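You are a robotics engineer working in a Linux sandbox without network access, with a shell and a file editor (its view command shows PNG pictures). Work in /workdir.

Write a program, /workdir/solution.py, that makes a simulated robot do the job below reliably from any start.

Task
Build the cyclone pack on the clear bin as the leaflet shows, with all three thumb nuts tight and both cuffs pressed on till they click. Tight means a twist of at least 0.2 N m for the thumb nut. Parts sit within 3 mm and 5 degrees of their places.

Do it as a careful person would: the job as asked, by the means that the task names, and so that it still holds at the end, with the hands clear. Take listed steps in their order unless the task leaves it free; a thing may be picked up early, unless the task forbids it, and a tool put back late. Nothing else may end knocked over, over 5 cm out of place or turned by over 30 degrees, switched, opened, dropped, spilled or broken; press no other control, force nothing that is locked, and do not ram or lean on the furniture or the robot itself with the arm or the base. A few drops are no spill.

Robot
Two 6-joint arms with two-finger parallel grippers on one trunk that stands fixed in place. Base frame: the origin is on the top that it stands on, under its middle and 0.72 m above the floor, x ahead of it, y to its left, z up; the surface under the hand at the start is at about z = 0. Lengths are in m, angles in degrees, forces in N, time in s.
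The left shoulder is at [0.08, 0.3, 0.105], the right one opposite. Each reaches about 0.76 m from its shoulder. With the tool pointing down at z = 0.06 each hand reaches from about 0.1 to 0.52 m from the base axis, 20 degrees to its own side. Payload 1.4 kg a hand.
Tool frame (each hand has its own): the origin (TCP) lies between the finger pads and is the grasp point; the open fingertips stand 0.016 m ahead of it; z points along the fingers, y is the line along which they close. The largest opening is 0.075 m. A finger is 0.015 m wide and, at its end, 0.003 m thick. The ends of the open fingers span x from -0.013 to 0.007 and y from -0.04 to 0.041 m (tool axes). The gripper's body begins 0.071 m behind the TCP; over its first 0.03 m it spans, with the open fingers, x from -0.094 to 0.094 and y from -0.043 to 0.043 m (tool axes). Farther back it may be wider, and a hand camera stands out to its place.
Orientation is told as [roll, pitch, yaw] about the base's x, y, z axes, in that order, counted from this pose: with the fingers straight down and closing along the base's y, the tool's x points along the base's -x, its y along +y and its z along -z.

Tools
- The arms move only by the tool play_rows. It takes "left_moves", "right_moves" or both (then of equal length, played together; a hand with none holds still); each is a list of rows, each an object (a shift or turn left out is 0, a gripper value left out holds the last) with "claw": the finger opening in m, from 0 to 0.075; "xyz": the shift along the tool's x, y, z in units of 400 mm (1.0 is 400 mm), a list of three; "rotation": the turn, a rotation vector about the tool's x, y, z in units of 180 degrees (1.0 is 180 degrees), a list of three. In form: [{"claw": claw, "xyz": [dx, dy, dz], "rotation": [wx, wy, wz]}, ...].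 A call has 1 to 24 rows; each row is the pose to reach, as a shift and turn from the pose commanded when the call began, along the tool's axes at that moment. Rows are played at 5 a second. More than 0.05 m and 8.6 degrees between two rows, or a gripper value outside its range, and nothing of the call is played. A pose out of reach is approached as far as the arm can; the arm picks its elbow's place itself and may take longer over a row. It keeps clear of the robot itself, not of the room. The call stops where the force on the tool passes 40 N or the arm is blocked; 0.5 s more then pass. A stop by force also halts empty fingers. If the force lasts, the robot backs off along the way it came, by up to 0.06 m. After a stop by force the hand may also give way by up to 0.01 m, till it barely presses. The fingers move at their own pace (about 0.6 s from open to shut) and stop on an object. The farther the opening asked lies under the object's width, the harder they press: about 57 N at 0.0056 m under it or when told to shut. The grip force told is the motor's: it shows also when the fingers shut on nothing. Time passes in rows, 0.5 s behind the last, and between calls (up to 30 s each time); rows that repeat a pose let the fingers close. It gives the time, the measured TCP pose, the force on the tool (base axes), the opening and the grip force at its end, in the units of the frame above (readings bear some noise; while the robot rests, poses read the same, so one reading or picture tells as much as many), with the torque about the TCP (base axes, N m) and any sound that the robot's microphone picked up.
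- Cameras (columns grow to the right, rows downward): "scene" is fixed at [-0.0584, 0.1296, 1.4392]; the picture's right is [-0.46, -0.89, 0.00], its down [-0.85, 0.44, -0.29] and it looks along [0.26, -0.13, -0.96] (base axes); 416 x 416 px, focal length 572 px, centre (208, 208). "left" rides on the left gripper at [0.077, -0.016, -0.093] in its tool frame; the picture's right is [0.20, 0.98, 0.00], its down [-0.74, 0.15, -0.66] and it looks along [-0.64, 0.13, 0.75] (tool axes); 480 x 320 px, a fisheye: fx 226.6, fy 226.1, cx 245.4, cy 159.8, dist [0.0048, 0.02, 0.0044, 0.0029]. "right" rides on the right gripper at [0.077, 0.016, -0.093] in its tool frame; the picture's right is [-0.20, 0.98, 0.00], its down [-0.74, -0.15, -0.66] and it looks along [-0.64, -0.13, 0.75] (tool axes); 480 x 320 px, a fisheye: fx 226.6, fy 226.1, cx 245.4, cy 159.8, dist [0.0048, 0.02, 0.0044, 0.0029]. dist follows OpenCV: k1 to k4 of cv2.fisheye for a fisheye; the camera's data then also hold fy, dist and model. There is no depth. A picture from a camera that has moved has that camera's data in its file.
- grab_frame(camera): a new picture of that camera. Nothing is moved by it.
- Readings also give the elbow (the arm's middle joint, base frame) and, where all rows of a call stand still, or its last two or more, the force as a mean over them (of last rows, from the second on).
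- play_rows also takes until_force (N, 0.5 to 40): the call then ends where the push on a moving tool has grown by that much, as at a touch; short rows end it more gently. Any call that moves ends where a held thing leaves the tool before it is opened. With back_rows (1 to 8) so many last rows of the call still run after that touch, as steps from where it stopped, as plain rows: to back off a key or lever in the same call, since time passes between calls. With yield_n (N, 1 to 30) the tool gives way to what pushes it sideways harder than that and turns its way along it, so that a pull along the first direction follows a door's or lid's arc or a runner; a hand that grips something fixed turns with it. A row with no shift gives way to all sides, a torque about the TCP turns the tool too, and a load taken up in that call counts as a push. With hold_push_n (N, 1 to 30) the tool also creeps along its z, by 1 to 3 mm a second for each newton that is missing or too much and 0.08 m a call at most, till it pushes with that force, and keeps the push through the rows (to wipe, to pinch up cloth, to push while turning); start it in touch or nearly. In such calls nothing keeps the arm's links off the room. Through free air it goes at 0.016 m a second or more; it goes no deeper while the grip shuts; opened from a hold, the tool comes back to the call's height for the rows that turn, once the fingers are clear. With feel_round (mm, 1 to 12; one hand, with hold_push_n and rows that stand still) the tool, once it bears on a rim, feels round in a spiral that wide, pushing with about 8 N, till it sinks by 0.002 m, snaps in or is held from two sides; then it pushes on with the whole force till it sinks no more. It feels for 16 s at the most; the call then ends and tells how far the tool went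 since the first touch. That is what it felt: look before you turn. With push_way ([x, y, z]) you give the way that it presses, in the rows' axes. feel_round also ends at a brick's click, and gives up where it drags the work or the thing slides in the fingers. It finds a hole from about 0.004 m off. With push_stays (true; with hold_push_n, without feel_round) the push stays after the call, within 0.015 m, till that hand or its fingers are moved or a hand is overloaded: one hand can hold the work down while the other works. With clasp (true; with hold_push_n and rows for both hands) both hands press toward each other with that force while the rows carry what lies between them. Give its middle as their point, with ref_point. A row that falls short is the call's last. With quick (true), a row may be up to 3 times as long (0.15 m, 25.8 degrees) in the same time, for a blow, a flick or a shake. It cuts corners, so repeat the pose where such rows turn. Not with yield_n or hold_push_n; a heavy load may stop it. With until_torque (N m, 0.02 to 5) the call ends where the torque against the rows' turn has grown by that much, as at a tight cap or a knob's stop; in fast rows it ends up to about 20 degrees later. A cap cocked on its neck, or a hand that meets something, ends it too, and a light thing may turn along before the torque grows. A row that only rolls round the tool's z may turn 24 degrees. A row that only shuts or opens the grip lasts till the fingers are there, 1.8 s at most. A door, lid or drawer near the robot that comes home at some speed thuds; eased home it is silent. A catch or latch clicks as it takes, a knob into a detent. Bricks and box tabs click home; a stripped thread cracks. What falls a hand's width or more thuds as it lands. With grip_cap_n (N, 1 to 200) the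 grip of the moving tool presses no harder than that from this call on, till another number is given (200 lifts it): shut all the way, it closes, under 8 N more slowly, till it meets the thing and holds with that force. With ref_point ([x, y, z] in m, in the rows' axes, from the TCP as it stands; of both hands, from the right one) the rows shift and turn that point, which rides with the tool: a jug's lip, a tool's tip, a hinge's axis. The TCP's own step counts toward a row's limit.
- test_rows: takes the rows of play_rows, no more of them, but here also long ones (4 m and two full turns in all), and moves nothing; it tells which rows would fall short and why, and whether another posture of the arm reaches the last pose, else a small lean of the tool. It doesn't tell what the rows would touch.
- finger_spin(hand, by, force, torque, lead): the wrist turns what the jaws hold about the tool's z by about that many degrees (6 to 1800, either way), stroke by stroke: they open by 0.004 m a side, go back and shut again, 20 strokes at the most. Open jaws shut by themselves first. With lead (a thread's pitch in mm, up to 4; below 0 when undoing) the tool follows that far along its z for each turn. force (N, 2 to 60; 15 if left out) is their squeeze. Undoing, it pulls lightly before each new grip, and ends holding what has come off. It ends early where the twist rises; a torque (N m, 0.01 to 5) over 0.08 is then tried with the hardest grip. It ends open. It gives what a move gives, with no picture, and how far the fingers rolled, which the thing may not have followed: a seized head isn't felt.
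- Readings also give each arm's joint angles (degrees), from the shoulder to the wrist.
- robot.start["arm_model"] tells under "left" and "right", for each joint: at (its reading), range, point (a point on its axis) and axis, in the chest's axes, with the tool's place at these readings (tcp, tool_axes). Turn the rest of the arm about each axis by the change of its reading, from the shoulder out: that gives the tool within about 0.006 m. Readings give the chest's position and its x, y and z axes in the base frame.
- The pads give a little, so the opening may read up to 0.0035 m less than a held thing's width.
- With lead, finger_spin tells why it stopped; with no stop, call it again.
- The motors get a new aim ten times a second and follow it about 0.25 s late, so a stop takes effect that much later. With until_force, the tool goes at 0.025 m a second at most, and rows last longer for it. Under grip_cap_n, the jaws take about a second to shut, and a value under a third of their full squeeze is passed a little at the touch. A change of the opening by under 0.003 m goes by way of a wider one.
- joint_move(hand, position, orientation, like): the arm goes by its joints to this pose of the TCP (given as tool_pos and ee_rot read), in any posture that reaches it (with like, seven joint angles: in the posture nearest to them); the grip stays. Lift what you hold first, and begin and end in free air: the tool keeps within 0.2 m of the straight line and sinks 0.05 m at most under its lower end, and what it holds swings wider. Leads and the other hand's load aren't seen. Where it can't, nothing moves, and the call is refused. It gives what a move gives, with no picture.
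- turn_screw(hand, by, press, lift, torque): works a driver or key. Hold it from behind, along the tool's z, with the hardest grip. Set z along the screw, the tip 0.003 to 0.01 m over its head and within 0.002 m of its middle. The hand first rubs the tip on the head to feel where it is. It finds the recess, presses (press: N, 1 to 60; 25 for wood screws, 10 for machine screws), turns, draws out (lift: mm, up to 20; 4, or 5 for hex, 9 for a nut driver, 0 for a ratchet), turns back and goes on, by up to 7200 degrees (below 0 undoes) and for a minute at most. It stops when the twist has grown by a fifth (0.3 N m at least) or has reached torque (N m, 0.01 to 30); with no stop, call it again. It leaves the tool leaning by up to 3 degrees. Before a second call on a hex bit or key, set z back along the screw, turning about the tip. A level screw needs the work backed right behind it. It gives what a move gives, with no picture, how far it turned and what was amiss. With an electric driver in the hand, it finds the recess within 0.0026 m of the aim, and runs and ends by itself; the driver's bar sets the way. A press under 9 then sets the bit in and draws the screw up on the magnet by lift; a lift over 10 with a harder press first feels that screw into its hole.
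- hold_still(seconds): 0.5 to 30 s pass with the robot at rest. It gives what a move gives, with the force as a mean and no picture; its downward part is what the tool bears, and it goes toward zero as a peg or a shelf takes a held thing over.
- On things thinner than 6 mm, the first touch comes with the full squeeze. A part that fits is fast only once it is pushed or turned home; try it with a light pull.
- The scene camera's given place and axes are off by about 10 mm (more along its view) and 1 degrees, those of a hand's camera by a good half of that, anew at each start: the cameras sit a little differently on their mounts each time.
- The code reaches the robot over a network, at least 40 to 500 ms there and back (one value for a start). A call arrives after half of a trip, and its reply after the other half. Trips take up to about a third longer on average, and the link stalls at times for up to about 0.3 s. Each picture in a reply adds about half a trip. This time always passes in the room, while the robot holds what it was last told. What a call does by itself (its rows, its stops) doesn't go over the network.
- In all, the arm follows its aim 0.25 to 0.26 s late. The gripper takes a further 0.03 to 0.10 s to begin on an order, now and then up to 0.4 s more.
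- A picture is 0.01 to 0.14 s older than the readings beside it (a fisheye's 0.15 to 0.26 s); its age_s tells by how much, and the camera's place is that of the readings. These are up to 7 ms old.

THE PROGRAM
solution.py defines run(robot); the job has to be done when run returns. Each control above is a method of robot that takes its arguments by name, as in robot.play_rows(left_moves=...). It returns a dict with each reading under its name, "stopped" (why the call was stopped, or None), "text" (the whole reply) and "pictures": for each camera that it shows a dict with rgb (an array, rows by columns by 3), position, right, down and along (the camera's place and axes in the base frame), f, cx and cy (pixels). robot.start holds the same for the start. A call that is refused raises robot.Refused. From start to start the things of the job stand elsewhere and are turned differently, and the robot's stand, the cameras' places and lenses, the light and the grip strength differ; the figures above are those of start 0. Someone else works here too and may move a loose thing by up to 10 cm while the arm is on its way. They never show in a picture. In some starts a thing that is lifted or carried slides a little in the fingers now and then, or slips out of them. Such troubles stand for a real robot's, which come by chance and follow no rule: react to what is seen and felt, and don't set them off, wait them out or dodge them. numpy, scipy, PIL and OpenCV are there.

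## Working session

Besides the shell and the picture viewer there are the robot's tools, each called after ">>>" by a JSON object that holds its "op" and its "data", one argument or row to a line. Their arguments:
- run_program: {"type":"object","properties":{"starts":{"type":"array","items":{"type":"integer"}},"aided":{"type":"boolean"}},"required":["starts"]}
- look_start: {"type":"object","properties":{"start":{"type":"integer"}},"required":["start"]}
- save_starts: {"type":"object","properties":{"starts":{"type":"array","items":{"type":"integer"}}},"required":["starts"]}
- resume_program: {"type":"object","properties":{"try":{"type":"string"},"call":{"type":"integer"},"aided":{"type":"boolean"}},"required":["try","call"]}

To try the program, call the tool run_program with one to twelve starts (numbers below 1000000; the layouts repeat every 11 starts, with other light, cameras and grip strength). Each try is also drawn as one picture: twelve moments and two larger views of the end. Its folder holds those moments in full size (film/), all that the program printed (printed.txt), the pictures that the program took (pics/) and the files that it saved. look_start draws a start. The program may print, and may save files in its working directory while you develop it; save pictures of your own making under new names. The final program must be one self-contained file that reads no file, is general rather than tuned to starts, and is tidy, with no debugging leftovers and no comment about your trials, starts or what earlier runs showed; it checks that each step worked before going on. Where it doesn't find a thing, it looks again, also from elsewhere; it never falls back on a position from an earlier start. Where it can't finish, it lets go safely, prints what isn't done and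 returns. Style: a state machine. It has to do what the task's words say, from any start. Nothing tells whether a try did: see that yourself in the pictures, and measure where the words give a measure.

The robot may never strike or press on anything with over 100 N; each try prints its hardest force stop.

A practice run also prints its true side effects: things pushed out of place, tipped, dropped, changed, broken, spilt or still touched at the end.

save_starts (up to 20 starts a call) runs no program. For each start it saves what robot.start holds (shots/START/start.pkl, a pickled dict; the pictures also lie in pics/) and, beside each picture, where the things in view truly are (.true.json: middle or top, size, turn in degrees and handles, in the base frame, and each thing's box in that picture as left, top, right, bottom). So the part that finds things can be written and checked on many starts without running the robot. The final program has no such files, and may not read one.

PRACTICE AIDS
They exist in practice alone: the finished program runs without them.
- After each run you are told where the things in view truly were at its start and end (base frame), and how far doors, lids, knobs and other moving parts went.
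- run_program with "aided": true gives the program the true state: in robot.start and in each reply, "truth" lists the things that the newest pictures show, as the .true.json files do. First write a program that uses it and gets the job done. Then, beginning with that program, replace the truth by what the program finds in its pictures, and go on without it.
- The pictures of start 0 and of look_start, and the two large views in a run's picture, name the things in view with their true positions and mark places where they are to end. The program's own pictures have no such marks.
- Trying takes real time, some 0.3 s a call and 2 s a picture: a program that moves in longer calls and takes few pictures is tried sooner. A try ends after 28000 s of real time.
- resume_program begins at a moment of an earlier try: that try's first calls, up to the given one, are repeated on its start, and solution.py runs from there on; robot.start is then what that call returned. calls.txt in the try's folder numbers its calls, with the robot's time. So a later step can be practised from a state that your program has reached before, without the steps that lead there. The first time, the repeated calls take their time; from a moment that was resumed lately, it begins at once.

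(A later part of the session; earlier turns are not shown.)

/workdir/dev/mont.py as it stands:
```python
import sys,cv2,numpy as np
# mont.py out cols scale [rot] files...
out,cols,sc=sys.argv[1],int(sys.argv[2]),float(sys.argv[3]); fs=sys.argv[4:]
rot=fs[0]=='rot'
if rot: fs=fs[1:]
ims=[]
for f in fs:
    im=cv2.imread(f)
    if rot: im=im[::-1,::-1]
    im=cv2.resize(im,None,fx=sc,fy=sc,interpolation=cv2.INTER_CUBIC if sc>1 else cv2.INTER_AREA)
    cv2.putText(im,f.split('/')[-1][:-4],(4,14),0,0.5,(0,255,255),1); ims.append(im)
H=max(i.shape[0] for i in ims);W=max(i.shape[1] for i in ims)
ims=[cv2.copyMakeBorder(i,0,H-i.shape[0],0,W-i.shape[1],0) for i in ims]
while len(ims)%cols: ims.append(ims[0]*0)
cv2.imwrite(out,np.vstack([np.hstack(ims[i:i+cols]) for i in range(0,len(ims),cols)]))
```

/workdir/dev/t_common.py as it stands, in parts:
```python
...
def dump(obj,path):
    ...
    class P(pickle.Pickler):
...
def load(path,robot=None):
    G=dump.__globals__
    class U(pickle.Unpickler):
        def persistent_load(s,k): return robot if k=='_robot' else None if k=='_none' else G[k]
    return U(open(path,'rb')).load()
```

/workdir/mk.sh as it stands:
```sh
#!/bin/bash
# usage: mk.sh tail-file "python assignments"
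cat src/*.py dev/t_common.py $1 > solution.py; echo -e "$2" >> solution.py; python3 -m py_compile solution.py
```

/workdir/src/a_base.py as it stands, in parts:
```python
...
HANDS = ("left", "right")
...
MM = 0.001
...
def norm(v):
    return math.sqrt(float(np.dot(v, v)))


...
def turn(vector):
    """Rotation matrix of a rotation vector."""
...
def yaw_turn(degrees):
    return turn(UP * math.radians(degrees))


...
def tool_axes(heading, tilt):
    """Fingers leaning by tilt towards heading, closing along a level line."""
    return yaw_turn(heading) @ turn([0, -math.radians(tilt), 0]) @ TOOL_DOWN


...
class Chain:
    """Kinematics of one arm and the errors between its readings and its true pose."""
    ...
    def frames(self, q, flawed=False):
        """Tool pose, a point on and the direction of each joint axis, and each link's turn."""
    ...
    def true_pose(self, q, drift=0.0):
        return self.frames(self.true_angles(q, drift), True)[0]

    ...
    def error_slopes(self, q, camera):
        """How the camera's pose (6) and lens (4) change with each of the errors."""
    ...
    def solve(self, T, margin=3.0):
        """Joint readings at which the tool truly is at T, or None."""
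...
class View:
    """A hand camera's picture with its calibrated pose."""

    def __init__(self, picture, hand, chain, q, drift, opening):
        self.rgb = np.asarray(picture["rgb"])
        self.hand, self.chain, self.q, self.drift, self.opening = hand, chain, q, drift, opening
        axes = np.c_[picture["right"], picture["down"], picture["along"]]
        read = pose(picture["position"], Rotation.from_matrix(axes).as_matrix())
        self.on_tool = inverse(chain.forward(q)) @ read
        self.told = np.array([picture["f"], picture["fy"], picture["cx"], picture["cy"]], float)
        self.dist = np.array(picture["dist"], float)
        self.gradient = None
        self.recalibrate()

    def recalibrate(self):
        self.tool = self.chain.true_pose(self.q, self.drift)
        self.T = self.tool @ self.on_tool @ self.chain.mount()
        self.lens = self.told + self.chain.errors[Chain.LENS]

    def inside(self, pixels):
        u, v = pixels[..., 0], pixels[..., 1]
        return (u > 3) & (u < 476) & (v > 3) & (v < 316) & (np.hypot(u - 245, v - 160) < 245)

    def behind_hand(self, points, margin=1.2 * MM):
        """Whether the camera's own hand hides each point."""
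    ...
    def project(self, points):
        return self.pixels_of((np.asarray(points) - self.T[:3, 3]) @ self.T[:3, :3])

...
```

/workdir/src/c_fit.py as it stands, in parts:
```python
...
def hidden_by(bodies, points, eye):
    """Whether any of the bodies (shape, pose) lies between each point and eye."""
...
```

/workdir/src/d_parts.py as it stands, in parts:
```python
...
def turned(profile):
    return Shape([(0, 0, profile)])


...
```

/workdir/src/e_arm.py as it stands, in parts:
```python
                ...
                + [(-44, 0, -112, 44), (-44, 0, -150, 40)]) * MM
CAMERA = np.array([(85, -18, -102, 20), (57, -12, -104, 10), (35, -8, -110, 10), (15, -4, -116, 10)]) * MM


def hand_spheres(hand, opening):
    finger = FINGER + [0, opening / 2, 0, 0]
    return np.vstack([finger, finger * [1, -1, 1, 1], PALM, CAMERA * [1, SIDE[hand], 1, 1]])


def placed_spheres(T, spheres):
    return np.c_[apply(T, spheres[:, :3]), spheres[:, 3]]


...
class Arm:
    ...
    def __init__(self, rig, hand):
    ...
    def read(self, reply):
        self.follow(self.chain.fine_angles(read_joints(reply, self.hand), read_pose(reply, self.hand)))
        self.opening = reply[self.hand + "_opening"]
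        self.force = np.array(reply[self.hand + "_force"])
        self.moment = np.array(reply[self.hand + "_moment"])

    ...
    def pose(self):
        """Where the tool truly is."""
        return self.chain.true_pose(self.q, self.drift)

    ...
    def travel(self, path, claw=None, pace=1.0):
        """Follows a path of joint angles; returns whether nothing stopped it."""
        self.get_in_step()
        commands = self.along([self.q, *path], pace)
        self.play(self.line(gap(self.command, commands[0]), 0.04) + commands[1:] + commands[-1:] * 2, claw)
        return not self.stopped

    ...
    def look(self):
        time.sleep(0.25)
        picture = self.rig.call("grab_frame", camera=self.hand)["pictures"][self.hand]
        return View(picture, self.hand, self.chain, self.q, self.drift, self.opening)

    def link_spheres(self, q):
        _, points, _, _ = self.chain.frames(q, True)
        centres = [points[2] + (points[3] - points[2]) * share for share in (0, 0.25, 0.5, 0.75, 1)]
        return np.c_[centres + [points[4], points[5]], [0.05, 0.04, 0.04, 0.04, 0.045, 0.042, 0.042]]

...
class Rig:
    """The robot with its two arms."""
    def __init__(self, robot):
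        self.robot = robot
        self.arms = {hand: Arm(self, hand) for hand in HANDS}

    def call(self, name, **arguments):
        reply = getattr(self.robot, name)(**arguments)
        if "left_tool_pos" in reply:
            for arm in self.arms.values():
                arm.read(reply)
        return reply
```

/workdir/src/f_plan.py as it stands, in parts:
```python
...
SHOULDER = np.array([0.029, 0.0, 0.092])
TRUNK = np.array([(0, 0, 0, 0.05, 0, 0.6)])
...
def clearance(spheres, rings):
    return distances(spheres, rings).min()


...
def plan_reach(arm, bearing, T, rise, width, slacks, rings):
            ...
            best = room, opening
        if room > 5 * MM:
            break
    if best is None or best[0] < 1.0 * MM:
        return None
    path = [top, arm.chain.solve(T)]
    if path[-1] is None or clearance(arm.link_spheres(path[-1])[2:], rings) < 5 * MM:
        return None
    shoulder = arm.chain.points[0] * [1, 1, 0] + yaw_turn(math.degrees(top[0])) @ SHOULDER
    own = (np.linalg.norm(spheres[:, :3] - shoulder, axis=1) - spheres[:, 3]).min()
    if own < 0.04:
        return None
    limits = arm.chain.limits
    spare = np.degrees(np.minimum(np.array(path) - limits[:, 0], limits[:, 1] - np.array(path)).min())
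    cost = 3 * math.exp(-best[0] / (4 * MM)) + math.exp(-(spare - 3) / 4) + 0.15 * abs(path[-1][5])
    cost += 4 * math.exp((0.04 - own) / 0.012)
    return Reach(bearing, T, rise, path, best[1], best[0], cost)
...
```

```bash
cd /workdir; ls shots shots/1 shots/1/pics; python3 dev/mont.py v/a.png 4 0.8 $(for i in 0 1 2 3 4 5 6 7 8 9 10; do ls shots/$i/pics/*scene.png; done)
```

```text
shots:
0
1
10
2
3
4
5
6
7
8
9

shots/1:
pics
start.pkl

shots/1/pics:
000_left.json
000_left.png
000_left.true.json
000_right.json
000_right.png
000_right.true.json
000_scene.json
000_scene.png
000_scene.true.json
```

View /workdir/v/a.png

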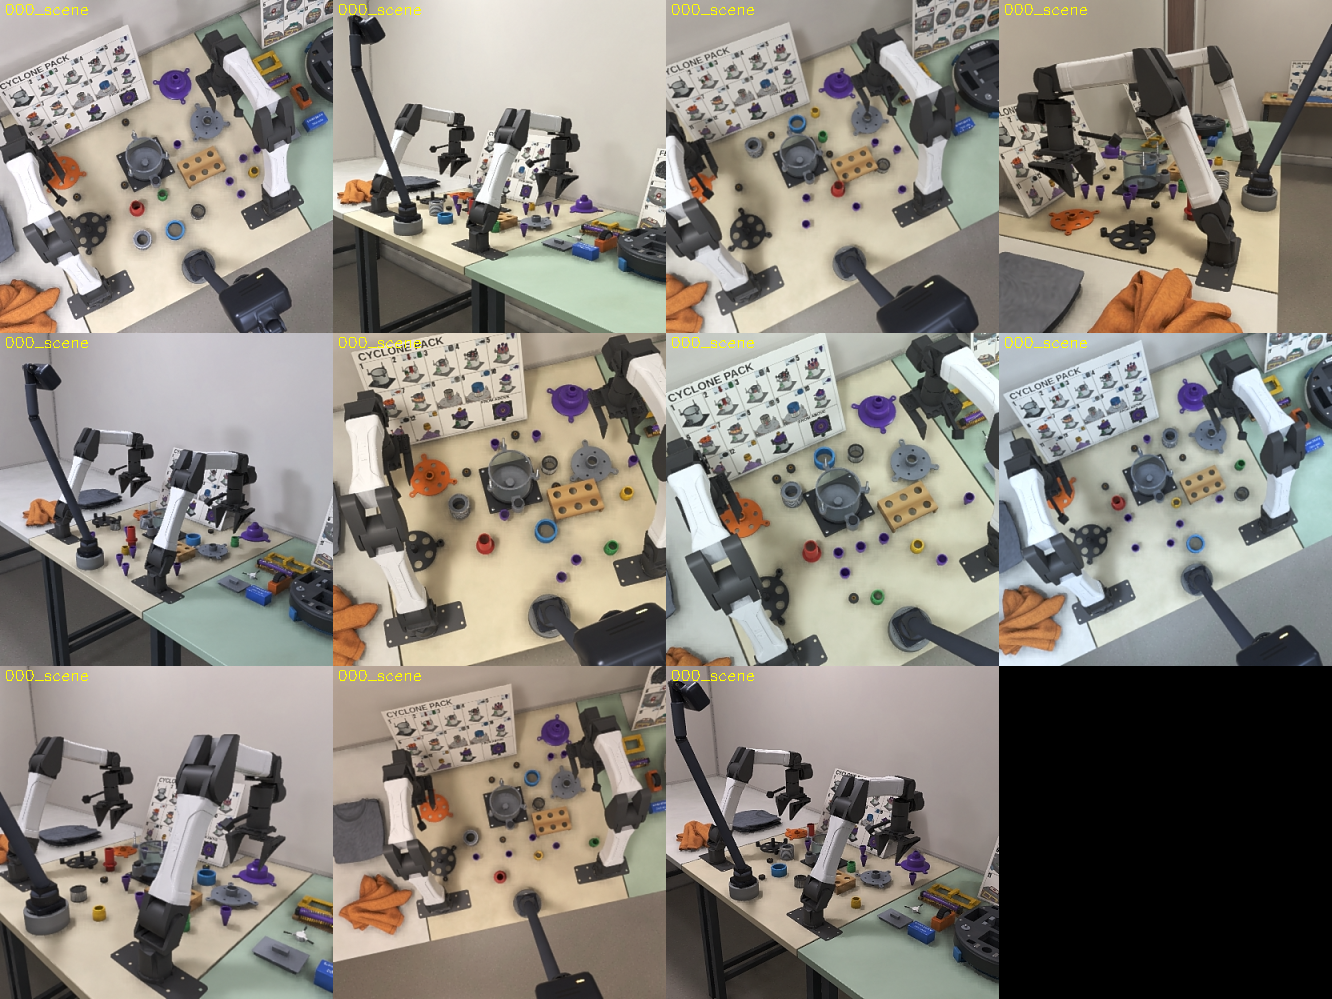

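```bash
cd /workdir; cat > dev/s1.py <<'E'
from dv import *
import copy
exec(open('/workdir/dev/t_common.py').read())
class R: start=pickle.load(open('shots/0/start.pkl','rb'))
rig=Rig(R);arm=rig.arms['left'];ch=arm.chain
v0=View(R.start['pictures']['left'],'left',ch,arm.q,np.zeros(6),0.075)
gx,gy=np.meshgrid(np.arange(0.02,0.70,0.03),np.arange(-0.375,0.376,0.03),indexing='ij');P=np.c_[gx.ravel(),gy.ravel(),np.full(gx.size,0.025)]
mirror=np.arange(len(P)).reshape(gx.shape)[:,::-1].ravel()
wc=((np.hypot(P[:,0]-0.05,abs(P[:,1])-0.3)>0.08)&(np.hypot(P[:,0],P[:,1])>0.07)).astype(float)
wc*=np.where((P[:,0]>0.6)&(abs(P[:,1])<0.15),0.2,1)
occ=[(turned([(0,0),(58,0),(58,104),(0,104)]),pose([0.37,0,0])),(turned([(0,0),(45,0),(45,150),(0,150)]),pose([0.06,0.3,0]))]
rng=np.random.default_rng(1);C=[];body=hand_spheres('left',0.075)
while len(C)<2500:
    sw=rng.uniform(-115,35);r=rng.uniform(0.14,0.45)
    T=pose([0.06+r*math.cos(math.radians(sw)),0.3+r*math.sin(math.radians(sw)),rng.uniform(0.19,0.25)],tool_axes(sw+rng.uniform(-115,115),rng.uniform(-35,45)))
    q=ch.solve(T,7.0)
    if q is None: continue
    S=np.vstack([placed_spheres(T,body),arm.link_spheres(q)[2:]])
    if (S[:,2]-S[:,3]).min()<0.18 or (S[:,0]+S[:,3]).max()>0.55 or (S[:,1]-S[:,3]).min()<-0.12: continue
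    if clearance(S,np.array([(0,0,0,0.07,0,0.7),(0.06,0.3,0,0.09,0,0.2)]))<0.01: continue
    v=copy.copy(v0);v.q=q;v.recalibrate();e=v.T[:3,3]
    px=v.project(P);ok=v.inside(px)&(np.hypot(px[:,0]-245,px[:,1]-160)<225)&(px[:,1]>12);k=np.flatnonzero(ok);ok[k]=~v.behind_hand(P[k],0.004)&~hidden_by(occ,P[k],e)
    ray=P-e;d=np.linalg.norm(ray,axis=1);ray/=d[:,None];el=-ray[:,2]
    w=ok*(0.3/d)**3*np.clip((el-0.35)/0.35,0,1)
    I=w[:,None,None]*(np.eye(3)-ray[:,:,None]*ray[:,None,:])
    Im=(I*np.outer([1,-1,1],[1,-1,1]))[mirror]
    Sl=ch.error_slopes(q,v.T)[:6]*Chain.ERROR_SPREAD/np.r_[[0.0007]*3,[0.002]*3][:,None]
    C.append((q,T,(I+Im).astype(np.float32),Sl.T@Sl,w+w[mirror]))
def util(I,H): return (wc*np.log(np.linalg.det(I/(1+0.12*np.trace(I,axis1=1,axis2=2))[:,None,None]+0.05*np.eye(3)))).sum()/wc.sum()+0.03*np.linalg.slogdet(H+np.eye(41))[1]
sel=[]
def tot(s): return sum([C[k][2] for k in s],np.zeros_like(C[0][2])),sum([C[k][3] for k in s],np.zeros((41,41)))
def best(s):
    I,H=tot(s);return max((k for k in range(len(C)) if k not in s),key=lambda k:util(I+C[k][2],H+C[k][3]))
N=16
for n in range(N): sel.append(best(sel))
for n in range(N): sel[n]=best(sel[:n]+sel[n+1:])
Q=np.array([C[k][0] for k in sel]);D=np.abs((Q[:,None]-Q[None])*[1.5,1,1,1,1,1]).max(2)
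home=np.abs((Q-np.radians([10,0,90,70,90,0]))).max(1)
def L(o): return D[o[:-1],o[1:]].sum()+home[o[0]]+home[o[-1]]
o=np.arange(N)
for it in range(20000):
    i,j=sorted(rng.integers(0,N,2));p=o.copy();p[i:j+1]=p[i:j+1][::-1]
    if L(p)<L(o)+0.3*(1-it/15000)*rng.random(): o=p
print(L(o));sel=[sel[k] for k in o]
for k in sel:
    q,T=C[k][:2];print(np.degrees(q).round(0).astype(int).tolist(),T[:3,3].round(2))
W=sum(C[k][4] for k in sel).reshape(gx.shape);Nn=sum(C[k][4]>0.15 for k in sel).reshape(gx.shape)
print(W[::-2,::-2].round(1));print(np.degrees(ch.zero).round(1))
E
time python3 dev/s1.py
```

```text
14.84566772835861
[19, 18, 63, 79, 90, 0] [0.41 0.18 0.21]
[20, 29, 48, 76, 100, 19] [0.48 0.16 0.21]
[-39, 20, 75, 80, 56, 97] [0.44 0.44 0.2 ]
[28, 17, 65, 80, 117, 57] [0.42 0.16 0.21]
[45, -38, 113, 81, 104, 28] [0.17 0.22 0.2 ]
[67, 0, 85, 76, 95, 15] [0.18 0.03 0.2 ]
[95, -34, 111, 80, 109, 39] [0.07 0.14 0.2 ]
[125, -38, 114, 77, 109, 33] [-0.    0.16  0.2 ]
[72, 10, 73, 76, 78, -30] [ 0.16 -0.04  0.21]
[57, 2, 96, 80, 123, -91] [0.32 0.13 0.2 ]
[43, 27, 47, 81, 72, -35] [ 0.35 -0.01  0.23]
[59, 10, 74, 80, 57, -66] [ 0.19 -0.03  0.21]
[29, -39, 113, 79, 82, -15] [0.18 0.22 0.2 ]
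[0, -19, 102, 81, 72, -48] [0.27 0.28 0.2 ]
[-20, 25, 57, 78, 59, -57] [0.47 0.4  0.2 ]
[3, 15, 72, 63, 68, -36] [0.47 0.24 0.2 ]
[[0.9 1.  0.9 1.2 1.2 1.4 1.6 1.4 1.2 1.2 1.2 0.9 1. ]
 [1.8 2.  2.2 2.2 2.4 2.8 2.7 2.6 2.8 2.2 2.3 2.2 1.9]
 [3.1 4.5 4.  4.  4.3 4.6 4.5 3.4 4.3 3.8 4.1 3.9 4.4]
 [2.8 4.7 5.  5.9 3.9 3.7 4.3 3.6 3.8 5.7 5.1 4.8 4.6]
 [3.1 3.7 5.9 6.2 4.6 3.4 2.2 2.7 4.  4.7 6.1 3.9 3.3]
 [3.  4.3 4.9 4.3 4.3 2.5 0.  0.  3.5 4.4 4.1 4.6 2.4]
 [2.1 5.4 4.9 5.9 6.6 4.7 0.  4.6 5.7 6.2 5.1 5.7 4. ]
 [1.3 3.5 6.2 5.5 8.6 6.4 4.2 6.3 8.7 7.  6.3 4.2 2.7]
 [1.7 2.3 4.3 5.8 7.9 7.5 5.8 5.9 8.1 7.8 4.  3.  2. ]
 [0.6 0.9 1.6 3.3 7.5 7.  4.3 4.3 7.  4.9 1.4 1.4 0.7]
 [0.5 0.4 1.3 1.5 3.7 5.9 3.2 5.7 5.6 2.1 1.2 0.5 0.6]
 [0.1 0.3 0.7 1.1 1.9 3.  3.4 4.4 2.9 1.4 1.  0.3 0.2]]
[ 0.4 25.1 75.8 80.1 89.6  0.4]
real	1m16.050s
user	1m15.595s
sys	0m0.276s
```

```bash
cd /workdir; python3 - <<'E'
s=open('dev/s1.py').read()
s=s.replace("sw=rng.uniform(-115,35);r=rng.uniform(0.14,0.45)","sw=rng.uniform(-125,45);r=rng.uniform(0.06,0.45)").replace("rng.uniform(0.19,0.25)","rng.uniform(0.14 if r<0.2 else 0.19,0.25)")
s=s.replace("if (S[:,2]-S[:,3]).min()<0.18 or","if (S[:,2]-S[:,3]+0.05*(np.hypot(S[:,0]-0.06,S[:,1]-0.3)<0.19)).min()<0.18 or")
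s=s.replace("(0.06,0.3,0,0.09,0,0.2)","(0.06,0.3,0,0.07,0,0.17)").replace("len(C)<2500","len(C)<3000").replace("N=16","N=18")
s=s.replace("wc*=np.where","wc*=np.where((P[:,0]<0.25)&(abs(P[:,1])>0.15),2.5,1)\nwc*=np.where")
open('dev/s1.py','w').write(s)
s=open('src/f_plan.py').read()
s=s.replace("yaw_turn(math.degrees(top[0])) @ SHOULDER","turn(arm.chain.axes[0] * top[0]) @ SHOULDER")
open('src/f_plan.py','w').write(s)
E
time python3 dev/s1.py; python3 - <<'E'
import pickle,numpy as np
s=pickle.load(open('/workdir/shots/0/start.pkl','rb'))
for h in('left','right'): print(np.array(s['arm_model'][h]['axis']).round(2).tolist())
E
```

```text
14.365431320020932
[25, 31, 45, 81, 113, 42] [0.48 0.14 0.21]
[31, 17, 64, 80, 107, 44] [0.39 0.13 0.21]
[24, 14, 71, 80, 116, 61] [0.41 0.19 0.2 ]
[-48, 17, 79, 79, 56, 96] [0.4  0.48 0.2 ]
[11, -36, 121, 77, 103, 35] [0.2  0.29 0.16]
[34, -35, 121, 81, 103, 47] [0.17 0.23 0.15]
[60, 5, 81, 78, 91, 2] [0.21 0.03 0.2 ]
[94, -37, 120, 80, 113, 54] [0.08 0.16 0.16]
[113, -36, 122, 75, 99, 28] [0.01 0.17 0.15]
[65, 0, 94, 46, 68, -25] [ 0.18 -0.07  0.2 ]
[68, 15, 67, 80, 81, -28] [ 0.19 -0.03  0.21]
[63, 16, 57, 80, 75, -28] [ 0.22 -0.05  0.25]
[30, 33, 44, 80, 69, -43] [0.43 0.05 0.2 ]
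[-2, 13, 75, 63, 68, -36] [0.46 0.27 0.2 ]
[-6, 16, 67, 76, 61, -53] [0.45 0.3  0.21]
[17, -5, 90, 80, 75, -47] [0.31 0.21 0.2 ]
[-7, -35, 119, 80, 71, -51] [0.2  0.3  0.16]
[-35, -37, 120, 81, 77, -39] [0.17 0.37 0.16]
[[ 0.8  0.9  1.   1.1  1.2  1.7  1.5  1.7  1.4  1.1  1.1  0.9  0.9]
 [ 1.5  1.9  2.1  2.2  2.4  3.   2.9  2.8  3.   2.3  2.1  2.   1.8]
 [ 2.8  3.6  3.8  4.   4.2  3.1  3.2  3.1  5.5  3.9  4.   3.7  3.4]
 [ 1.8  3.   5.   6.4  3.4  3.4  4.6  4.9  3.1  5.   6.7  4.8  2. ]
 [ 2.5  4.2  5.3  4.8  5.5  3.3  3.6  1.7  3.8  4.8  4.4  4.8  2.9]
 [ 3.4  3.9  6.   5.6  5.1  2.5  0.   0.   4.4  4.1  4.9  3.9  3.4]
 [ 3.8  5.7  5.3  5.6  6.8  4.5  0.   4.2  7.   7.   4.6  5.6  5.1]
 [ 5.   7.8  7.4  7.7  7.2  6.7  4.3  6.6  7.4  8.9  7.8  7.2  7.2]
 [ 4.7  7.4  8.1  9.   8.5  6.   4.   5.8  7.1  8.9  9.1 10.6  5.6]
 [ 3.4  2.6  6.   7.4  6.   5.3  3.5  4.7  5.7  7.5  7.4  5.2  4.3]
 [ 0.2  0.5  0.8  4.3  7.2  5.5  3.1  4.6  6.   4.6  3.8  0.5  0.3]
 [ 0.1  0.3  0.7  4.6  4.   2.6  3.   4.2  3.5  4.6  1.   0.4  0.2]]
[ 0.4 25.1 75.8 80.1 89.6  0.4]
[[0.0, 0.0, -1.0], [0.01, 1.0, 0.0], [0.0, 0.0, 0.0], [0.01, 1.0, 0.0], [0.01, 1.0, 0.0], [1.0, -0.01, -0.02], [0.02, 0.01, 1.0]]
[[0.0, 0.0, 1.0], [-0.01, 1.0, 0.0], [0.0, 0.0, 0.0], [-0.01, 1.0, 0.0], [-0.01, 1.0, 0.0], [-1.0, -0.01, 0.02], [-0.02, 0.01, -1.0]]
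real	1m34.480s
user	1m34.114s
sys	0m0.288s
```

```bash
cd /workdir; python3 - <<'E'
s=open('src/a_base.py').read()
s=s.replace("def __init__(self, picture, hand, chain, q, drift, opening):","def __init__(self, picture, hand, chain, q, drift, opening, other_arm):")
s=s.replace("        self.gradient = None\n        self.recalibrate()","        self.other_arm, self.gradient = other_arm, None\n        self.recalibrate()")
open('src/a_base.py','w').write(s)
s=open('src/e_arm.py').read()
s=s.replace("return View(picture, self.hand, self.chain, self.q, self.drift, self.opening)","return View(picture, self.hand, self.chain, self.q, self.drift, self.opening, self.other().outline())")
s=s.replace('''    def link_spheres(self, q):''','''    def other(self):
        return self.rig.arms[HANDS[self.hand == "left"]]

    def outline(self):
        """A few spheres that cover what the arm hides from a camera."""
        points = self.chain.frames(self.q)[1]
        upper = [(*(points[1] + (points[2] - points[1]) * share), 0.055) for share in (-0.25, 0, 0.25, 0.5, 0.75)]
        return np.vstack([upper, self.link_spheres(self.q), placed_spheres(self.pose(), HAND_OUTLINE)])

    def link_spheres(self, q):''')
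s=s.replace('''

def hand_spheres(''','''HAND_OUTLINE = np.array([(-44, 0, -130, 50), (-44, 0, -70, 65), (-10, 30, -15, 32), (-10, -30, -15, 32),
                         (75, 0, -102, 40)]) * MM


def hand_spheres(''',1)
s=s.replace("-116, 10)]) * MM\n\nHAND_OUTLINE","-116, 10)]) * MM\nHAND_OUTLINE")
open('src/e_arm.py','w').write(s)
E
cat > dev/t4.py <<'E'
SURVEY = np.radians([
    [11, -36, 121, 77, 103, 35], [34, -35, 121, 81, 103, 47], [94, -37, 120, 80, 113, 54], [113, -36, 122, 75, 99, 28],
    [60, 5, 81, 78, 91, 2], [65, 0, 94, 46, 68, -25], [68, 15, 67, 80, 81, -28], [63, 16, 57, 80, 75, -28],
    [30, 33, 44, 80, 69, -43], [25, 31, 45, 81, 113, 42], [31, 17, 64, 80, 107, 44], [24, 14, 71, 80, 116, 61],
    [-48, 17, 79, 79, 56, 96], [-2, 13, 75, 63, 68, -36], [-6, 16, 67, 76, 61, -53], [17, -5, 90, 80, 75, -47],
    [-7, -35, 119, 80, 71, -51], [-35, -37, 120, 81, 77, -39]])
PARK=np.radians([-25,-35,105,70,90,0])
def run(robot):
    rig=Rig(robot);call=rig.call;TR=[];V=[]
    def counted(name,**kw):
        r=call(name,**kw)
        if name=='grab_frame' and 'truth' in r: TR.extend(r['truth']['things'] if isinstance(r['truth'],dict) else r['truth'])
        if name not in('grab_frame','test_rows'):
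            extra=[l for l in r['text'].split('\n') if not l.startswith(('time','left_','right_','chest','left joints','right joints'))]
            if extra: print('   text:',len(V),extra)
        return r
    rig.call=counted
    for arm in rig.arms.values(): V.append(arm.look());arm.travel([PARK])
    for arm in rig.arms.values():
        for q in SURVEY: arm.travel([q]);V.append(arm.look())
        arm.travel([PARK])
    U={}
    for t in TR: U[(t['name'],tuple(t['centre']))]=t
    for a in rig.arms.values(): a.rig=None
    dump((rig.arms,V,list(U.values())),'log.pkl')
E
cat > dev/s2.py <<'E'
from dv import *
exec(open('/workdir/dev/t_common.py').read());exec(open('/workdir/dev/t4.py').read())
class R: start=pickle.load(open('shots/0/start.pkl','rb'))
rig=Rig(R);arm=rig.arms['left'];ch=arm.chain;body=hand_spheres('left',0.075)
path=[arm.q,PARK,*SURVEY,PARK];print(ch.true_pose(PARK)[:3,3])
for a,b in zip(path,path[1:]):
    S=np.vstack([placed_spheres(ch.true_pose(a+(b-a)*s),body) for s in np.linspace(0,1,15)]);k=(S[:,2]-S[:,3]).argmin()
    print(np.degrees(b).round(),S[k].round(3),'xmax',(S[:,0]+S[:,3]).max().round(3),'pole',clearance(S,TRUNK).round(3))
E
python3 dev/s2.py; ./mk.sh dev/t4.py ""
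```

```text
[0.23867554 0.38341703 0.24396405]
[-25. -35. 105.  70.  90.   0.] [0.398 0.336 0.097 0.002] xmax 0.495 pole 0.056
[ 11. -36. 121.  77. 103.  35.] [0.219 0.251 0.139 0.002] xmax 0.305 pole 0.056
[ 34. -35. 121.  81. 103.  47.] [0.162 0.269 0.135 0.002] xmax 0.29 pole 0.056
[ 94. -37. 120.  80. 113.  54.] [0.162 0.269 0.135 0.002] xmax 0.261 pole 0.056
[113. -36. 122.  75.  99.  28.] [0.047 0.17  0.134 0.002] xmax 0.165 pole 0.024
[60.  5. 81. 78. 91.  2.] [0.047 0.17  0.134 0.002] xmax 0.306 pole -0.029
[ 65.   0.  94.  46.  68. -25.] [ 0.239 -0.012  0.173  0.002] xmax 0.306 pole 0.056
[ 68.  15.  67.  80.  81. -28.] [ 0.223 -0.074  0.183  0.002] xmax 0.252 pole 0.056
[ 63.  16.  57.  80.  75. -28.] [ 0.15  -0.029  0.19   0.002] xmax 0.277 pole 0.056
[ 30.  33.  44.  80.  69. -43.] [0.398 0.036 0.183 0.002] xmax 0.508 pole 0.056
[ 25.  31.  45.  81. 113.  42.] [0.473 0.094 0.181 0.002] xmax 0.549 pole 0.056
[ 31.  17.  64.  80. 107.  44.] [0.493 0.113 0.193 0.002] xmax 0.549 pole 0.056
[ 24.  14.  71.  80. 116.  61.] [0.383 0.219 0.183 0.002] xmax 0.488 pole 0.056
[-48.  17.  79.  79.  56.  96.] [0.393 0.328 0.155 0.002] xmax 0.503 pole 0.056
[ -2.  13.  75.  63.  68. -36.] [0.421 0.364 0.158 0.002] xmax 0.539 pole 0.056
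[ -6.  16.  67.  76.  61. -53.] [0.443 0.244 0.182 0.002] xmax 0.539 pole 0.056
[ 17.  -5.  90.  80.  75. -47.] [0.277 0.195 0.186 0.002] xmax 0.527 pole 0.056
[ -7. -35. 119.  80.  71. -51.] [0.177 0.269 0.146 0.002] xmax 0.396 pole 0.056
[-35. -37. 120.  81.  77. -39.] [0.175 0.404 0.144 0.002] xmax 0.293 pole 0.056
[-25. -35. 105.  70.  90.   0.] [0.175 0.404 0.144 0.002] xmax 0.3 pole 0.056
```

```bash
cd /workdir; sed -i 's/\[94, -37, 120, 80, 113, 54\], \[113, -36, 122, 75, 99, 28\],/[113, -36, 122, 75, 99, 28], [88, -37, 120, 80, 113, 54],/' dev/t4.py; python3 dev/s2.py | sed -n 4,8p; ./mk.sh dev/t4.py ""
```

```text
[ 34. -35. 121.  81. 103.  47.] [0.162 0.269 0.135 0.002] xmax 0.29 pole 0.056
[113. -36. 122.  75.  99.  28.] [0.085 0.177 0.134 0.002] xmax 0.261 pole 0.022
[ 88. -37. 120.  80. 113.  54.] [0.047 0.17  0.134 0.002] xmax 0.178 pole 0.023
[60.  5. 81. 78. 91.  2.] [0.118 0.194 0.148 0.002] xmax 0.306 pole 0.049
[ 65.   0.  94.  46.  68. -25.] [ 0.239 -0.012  0.173  0.002] xmax 0.306 pole 0.056
```

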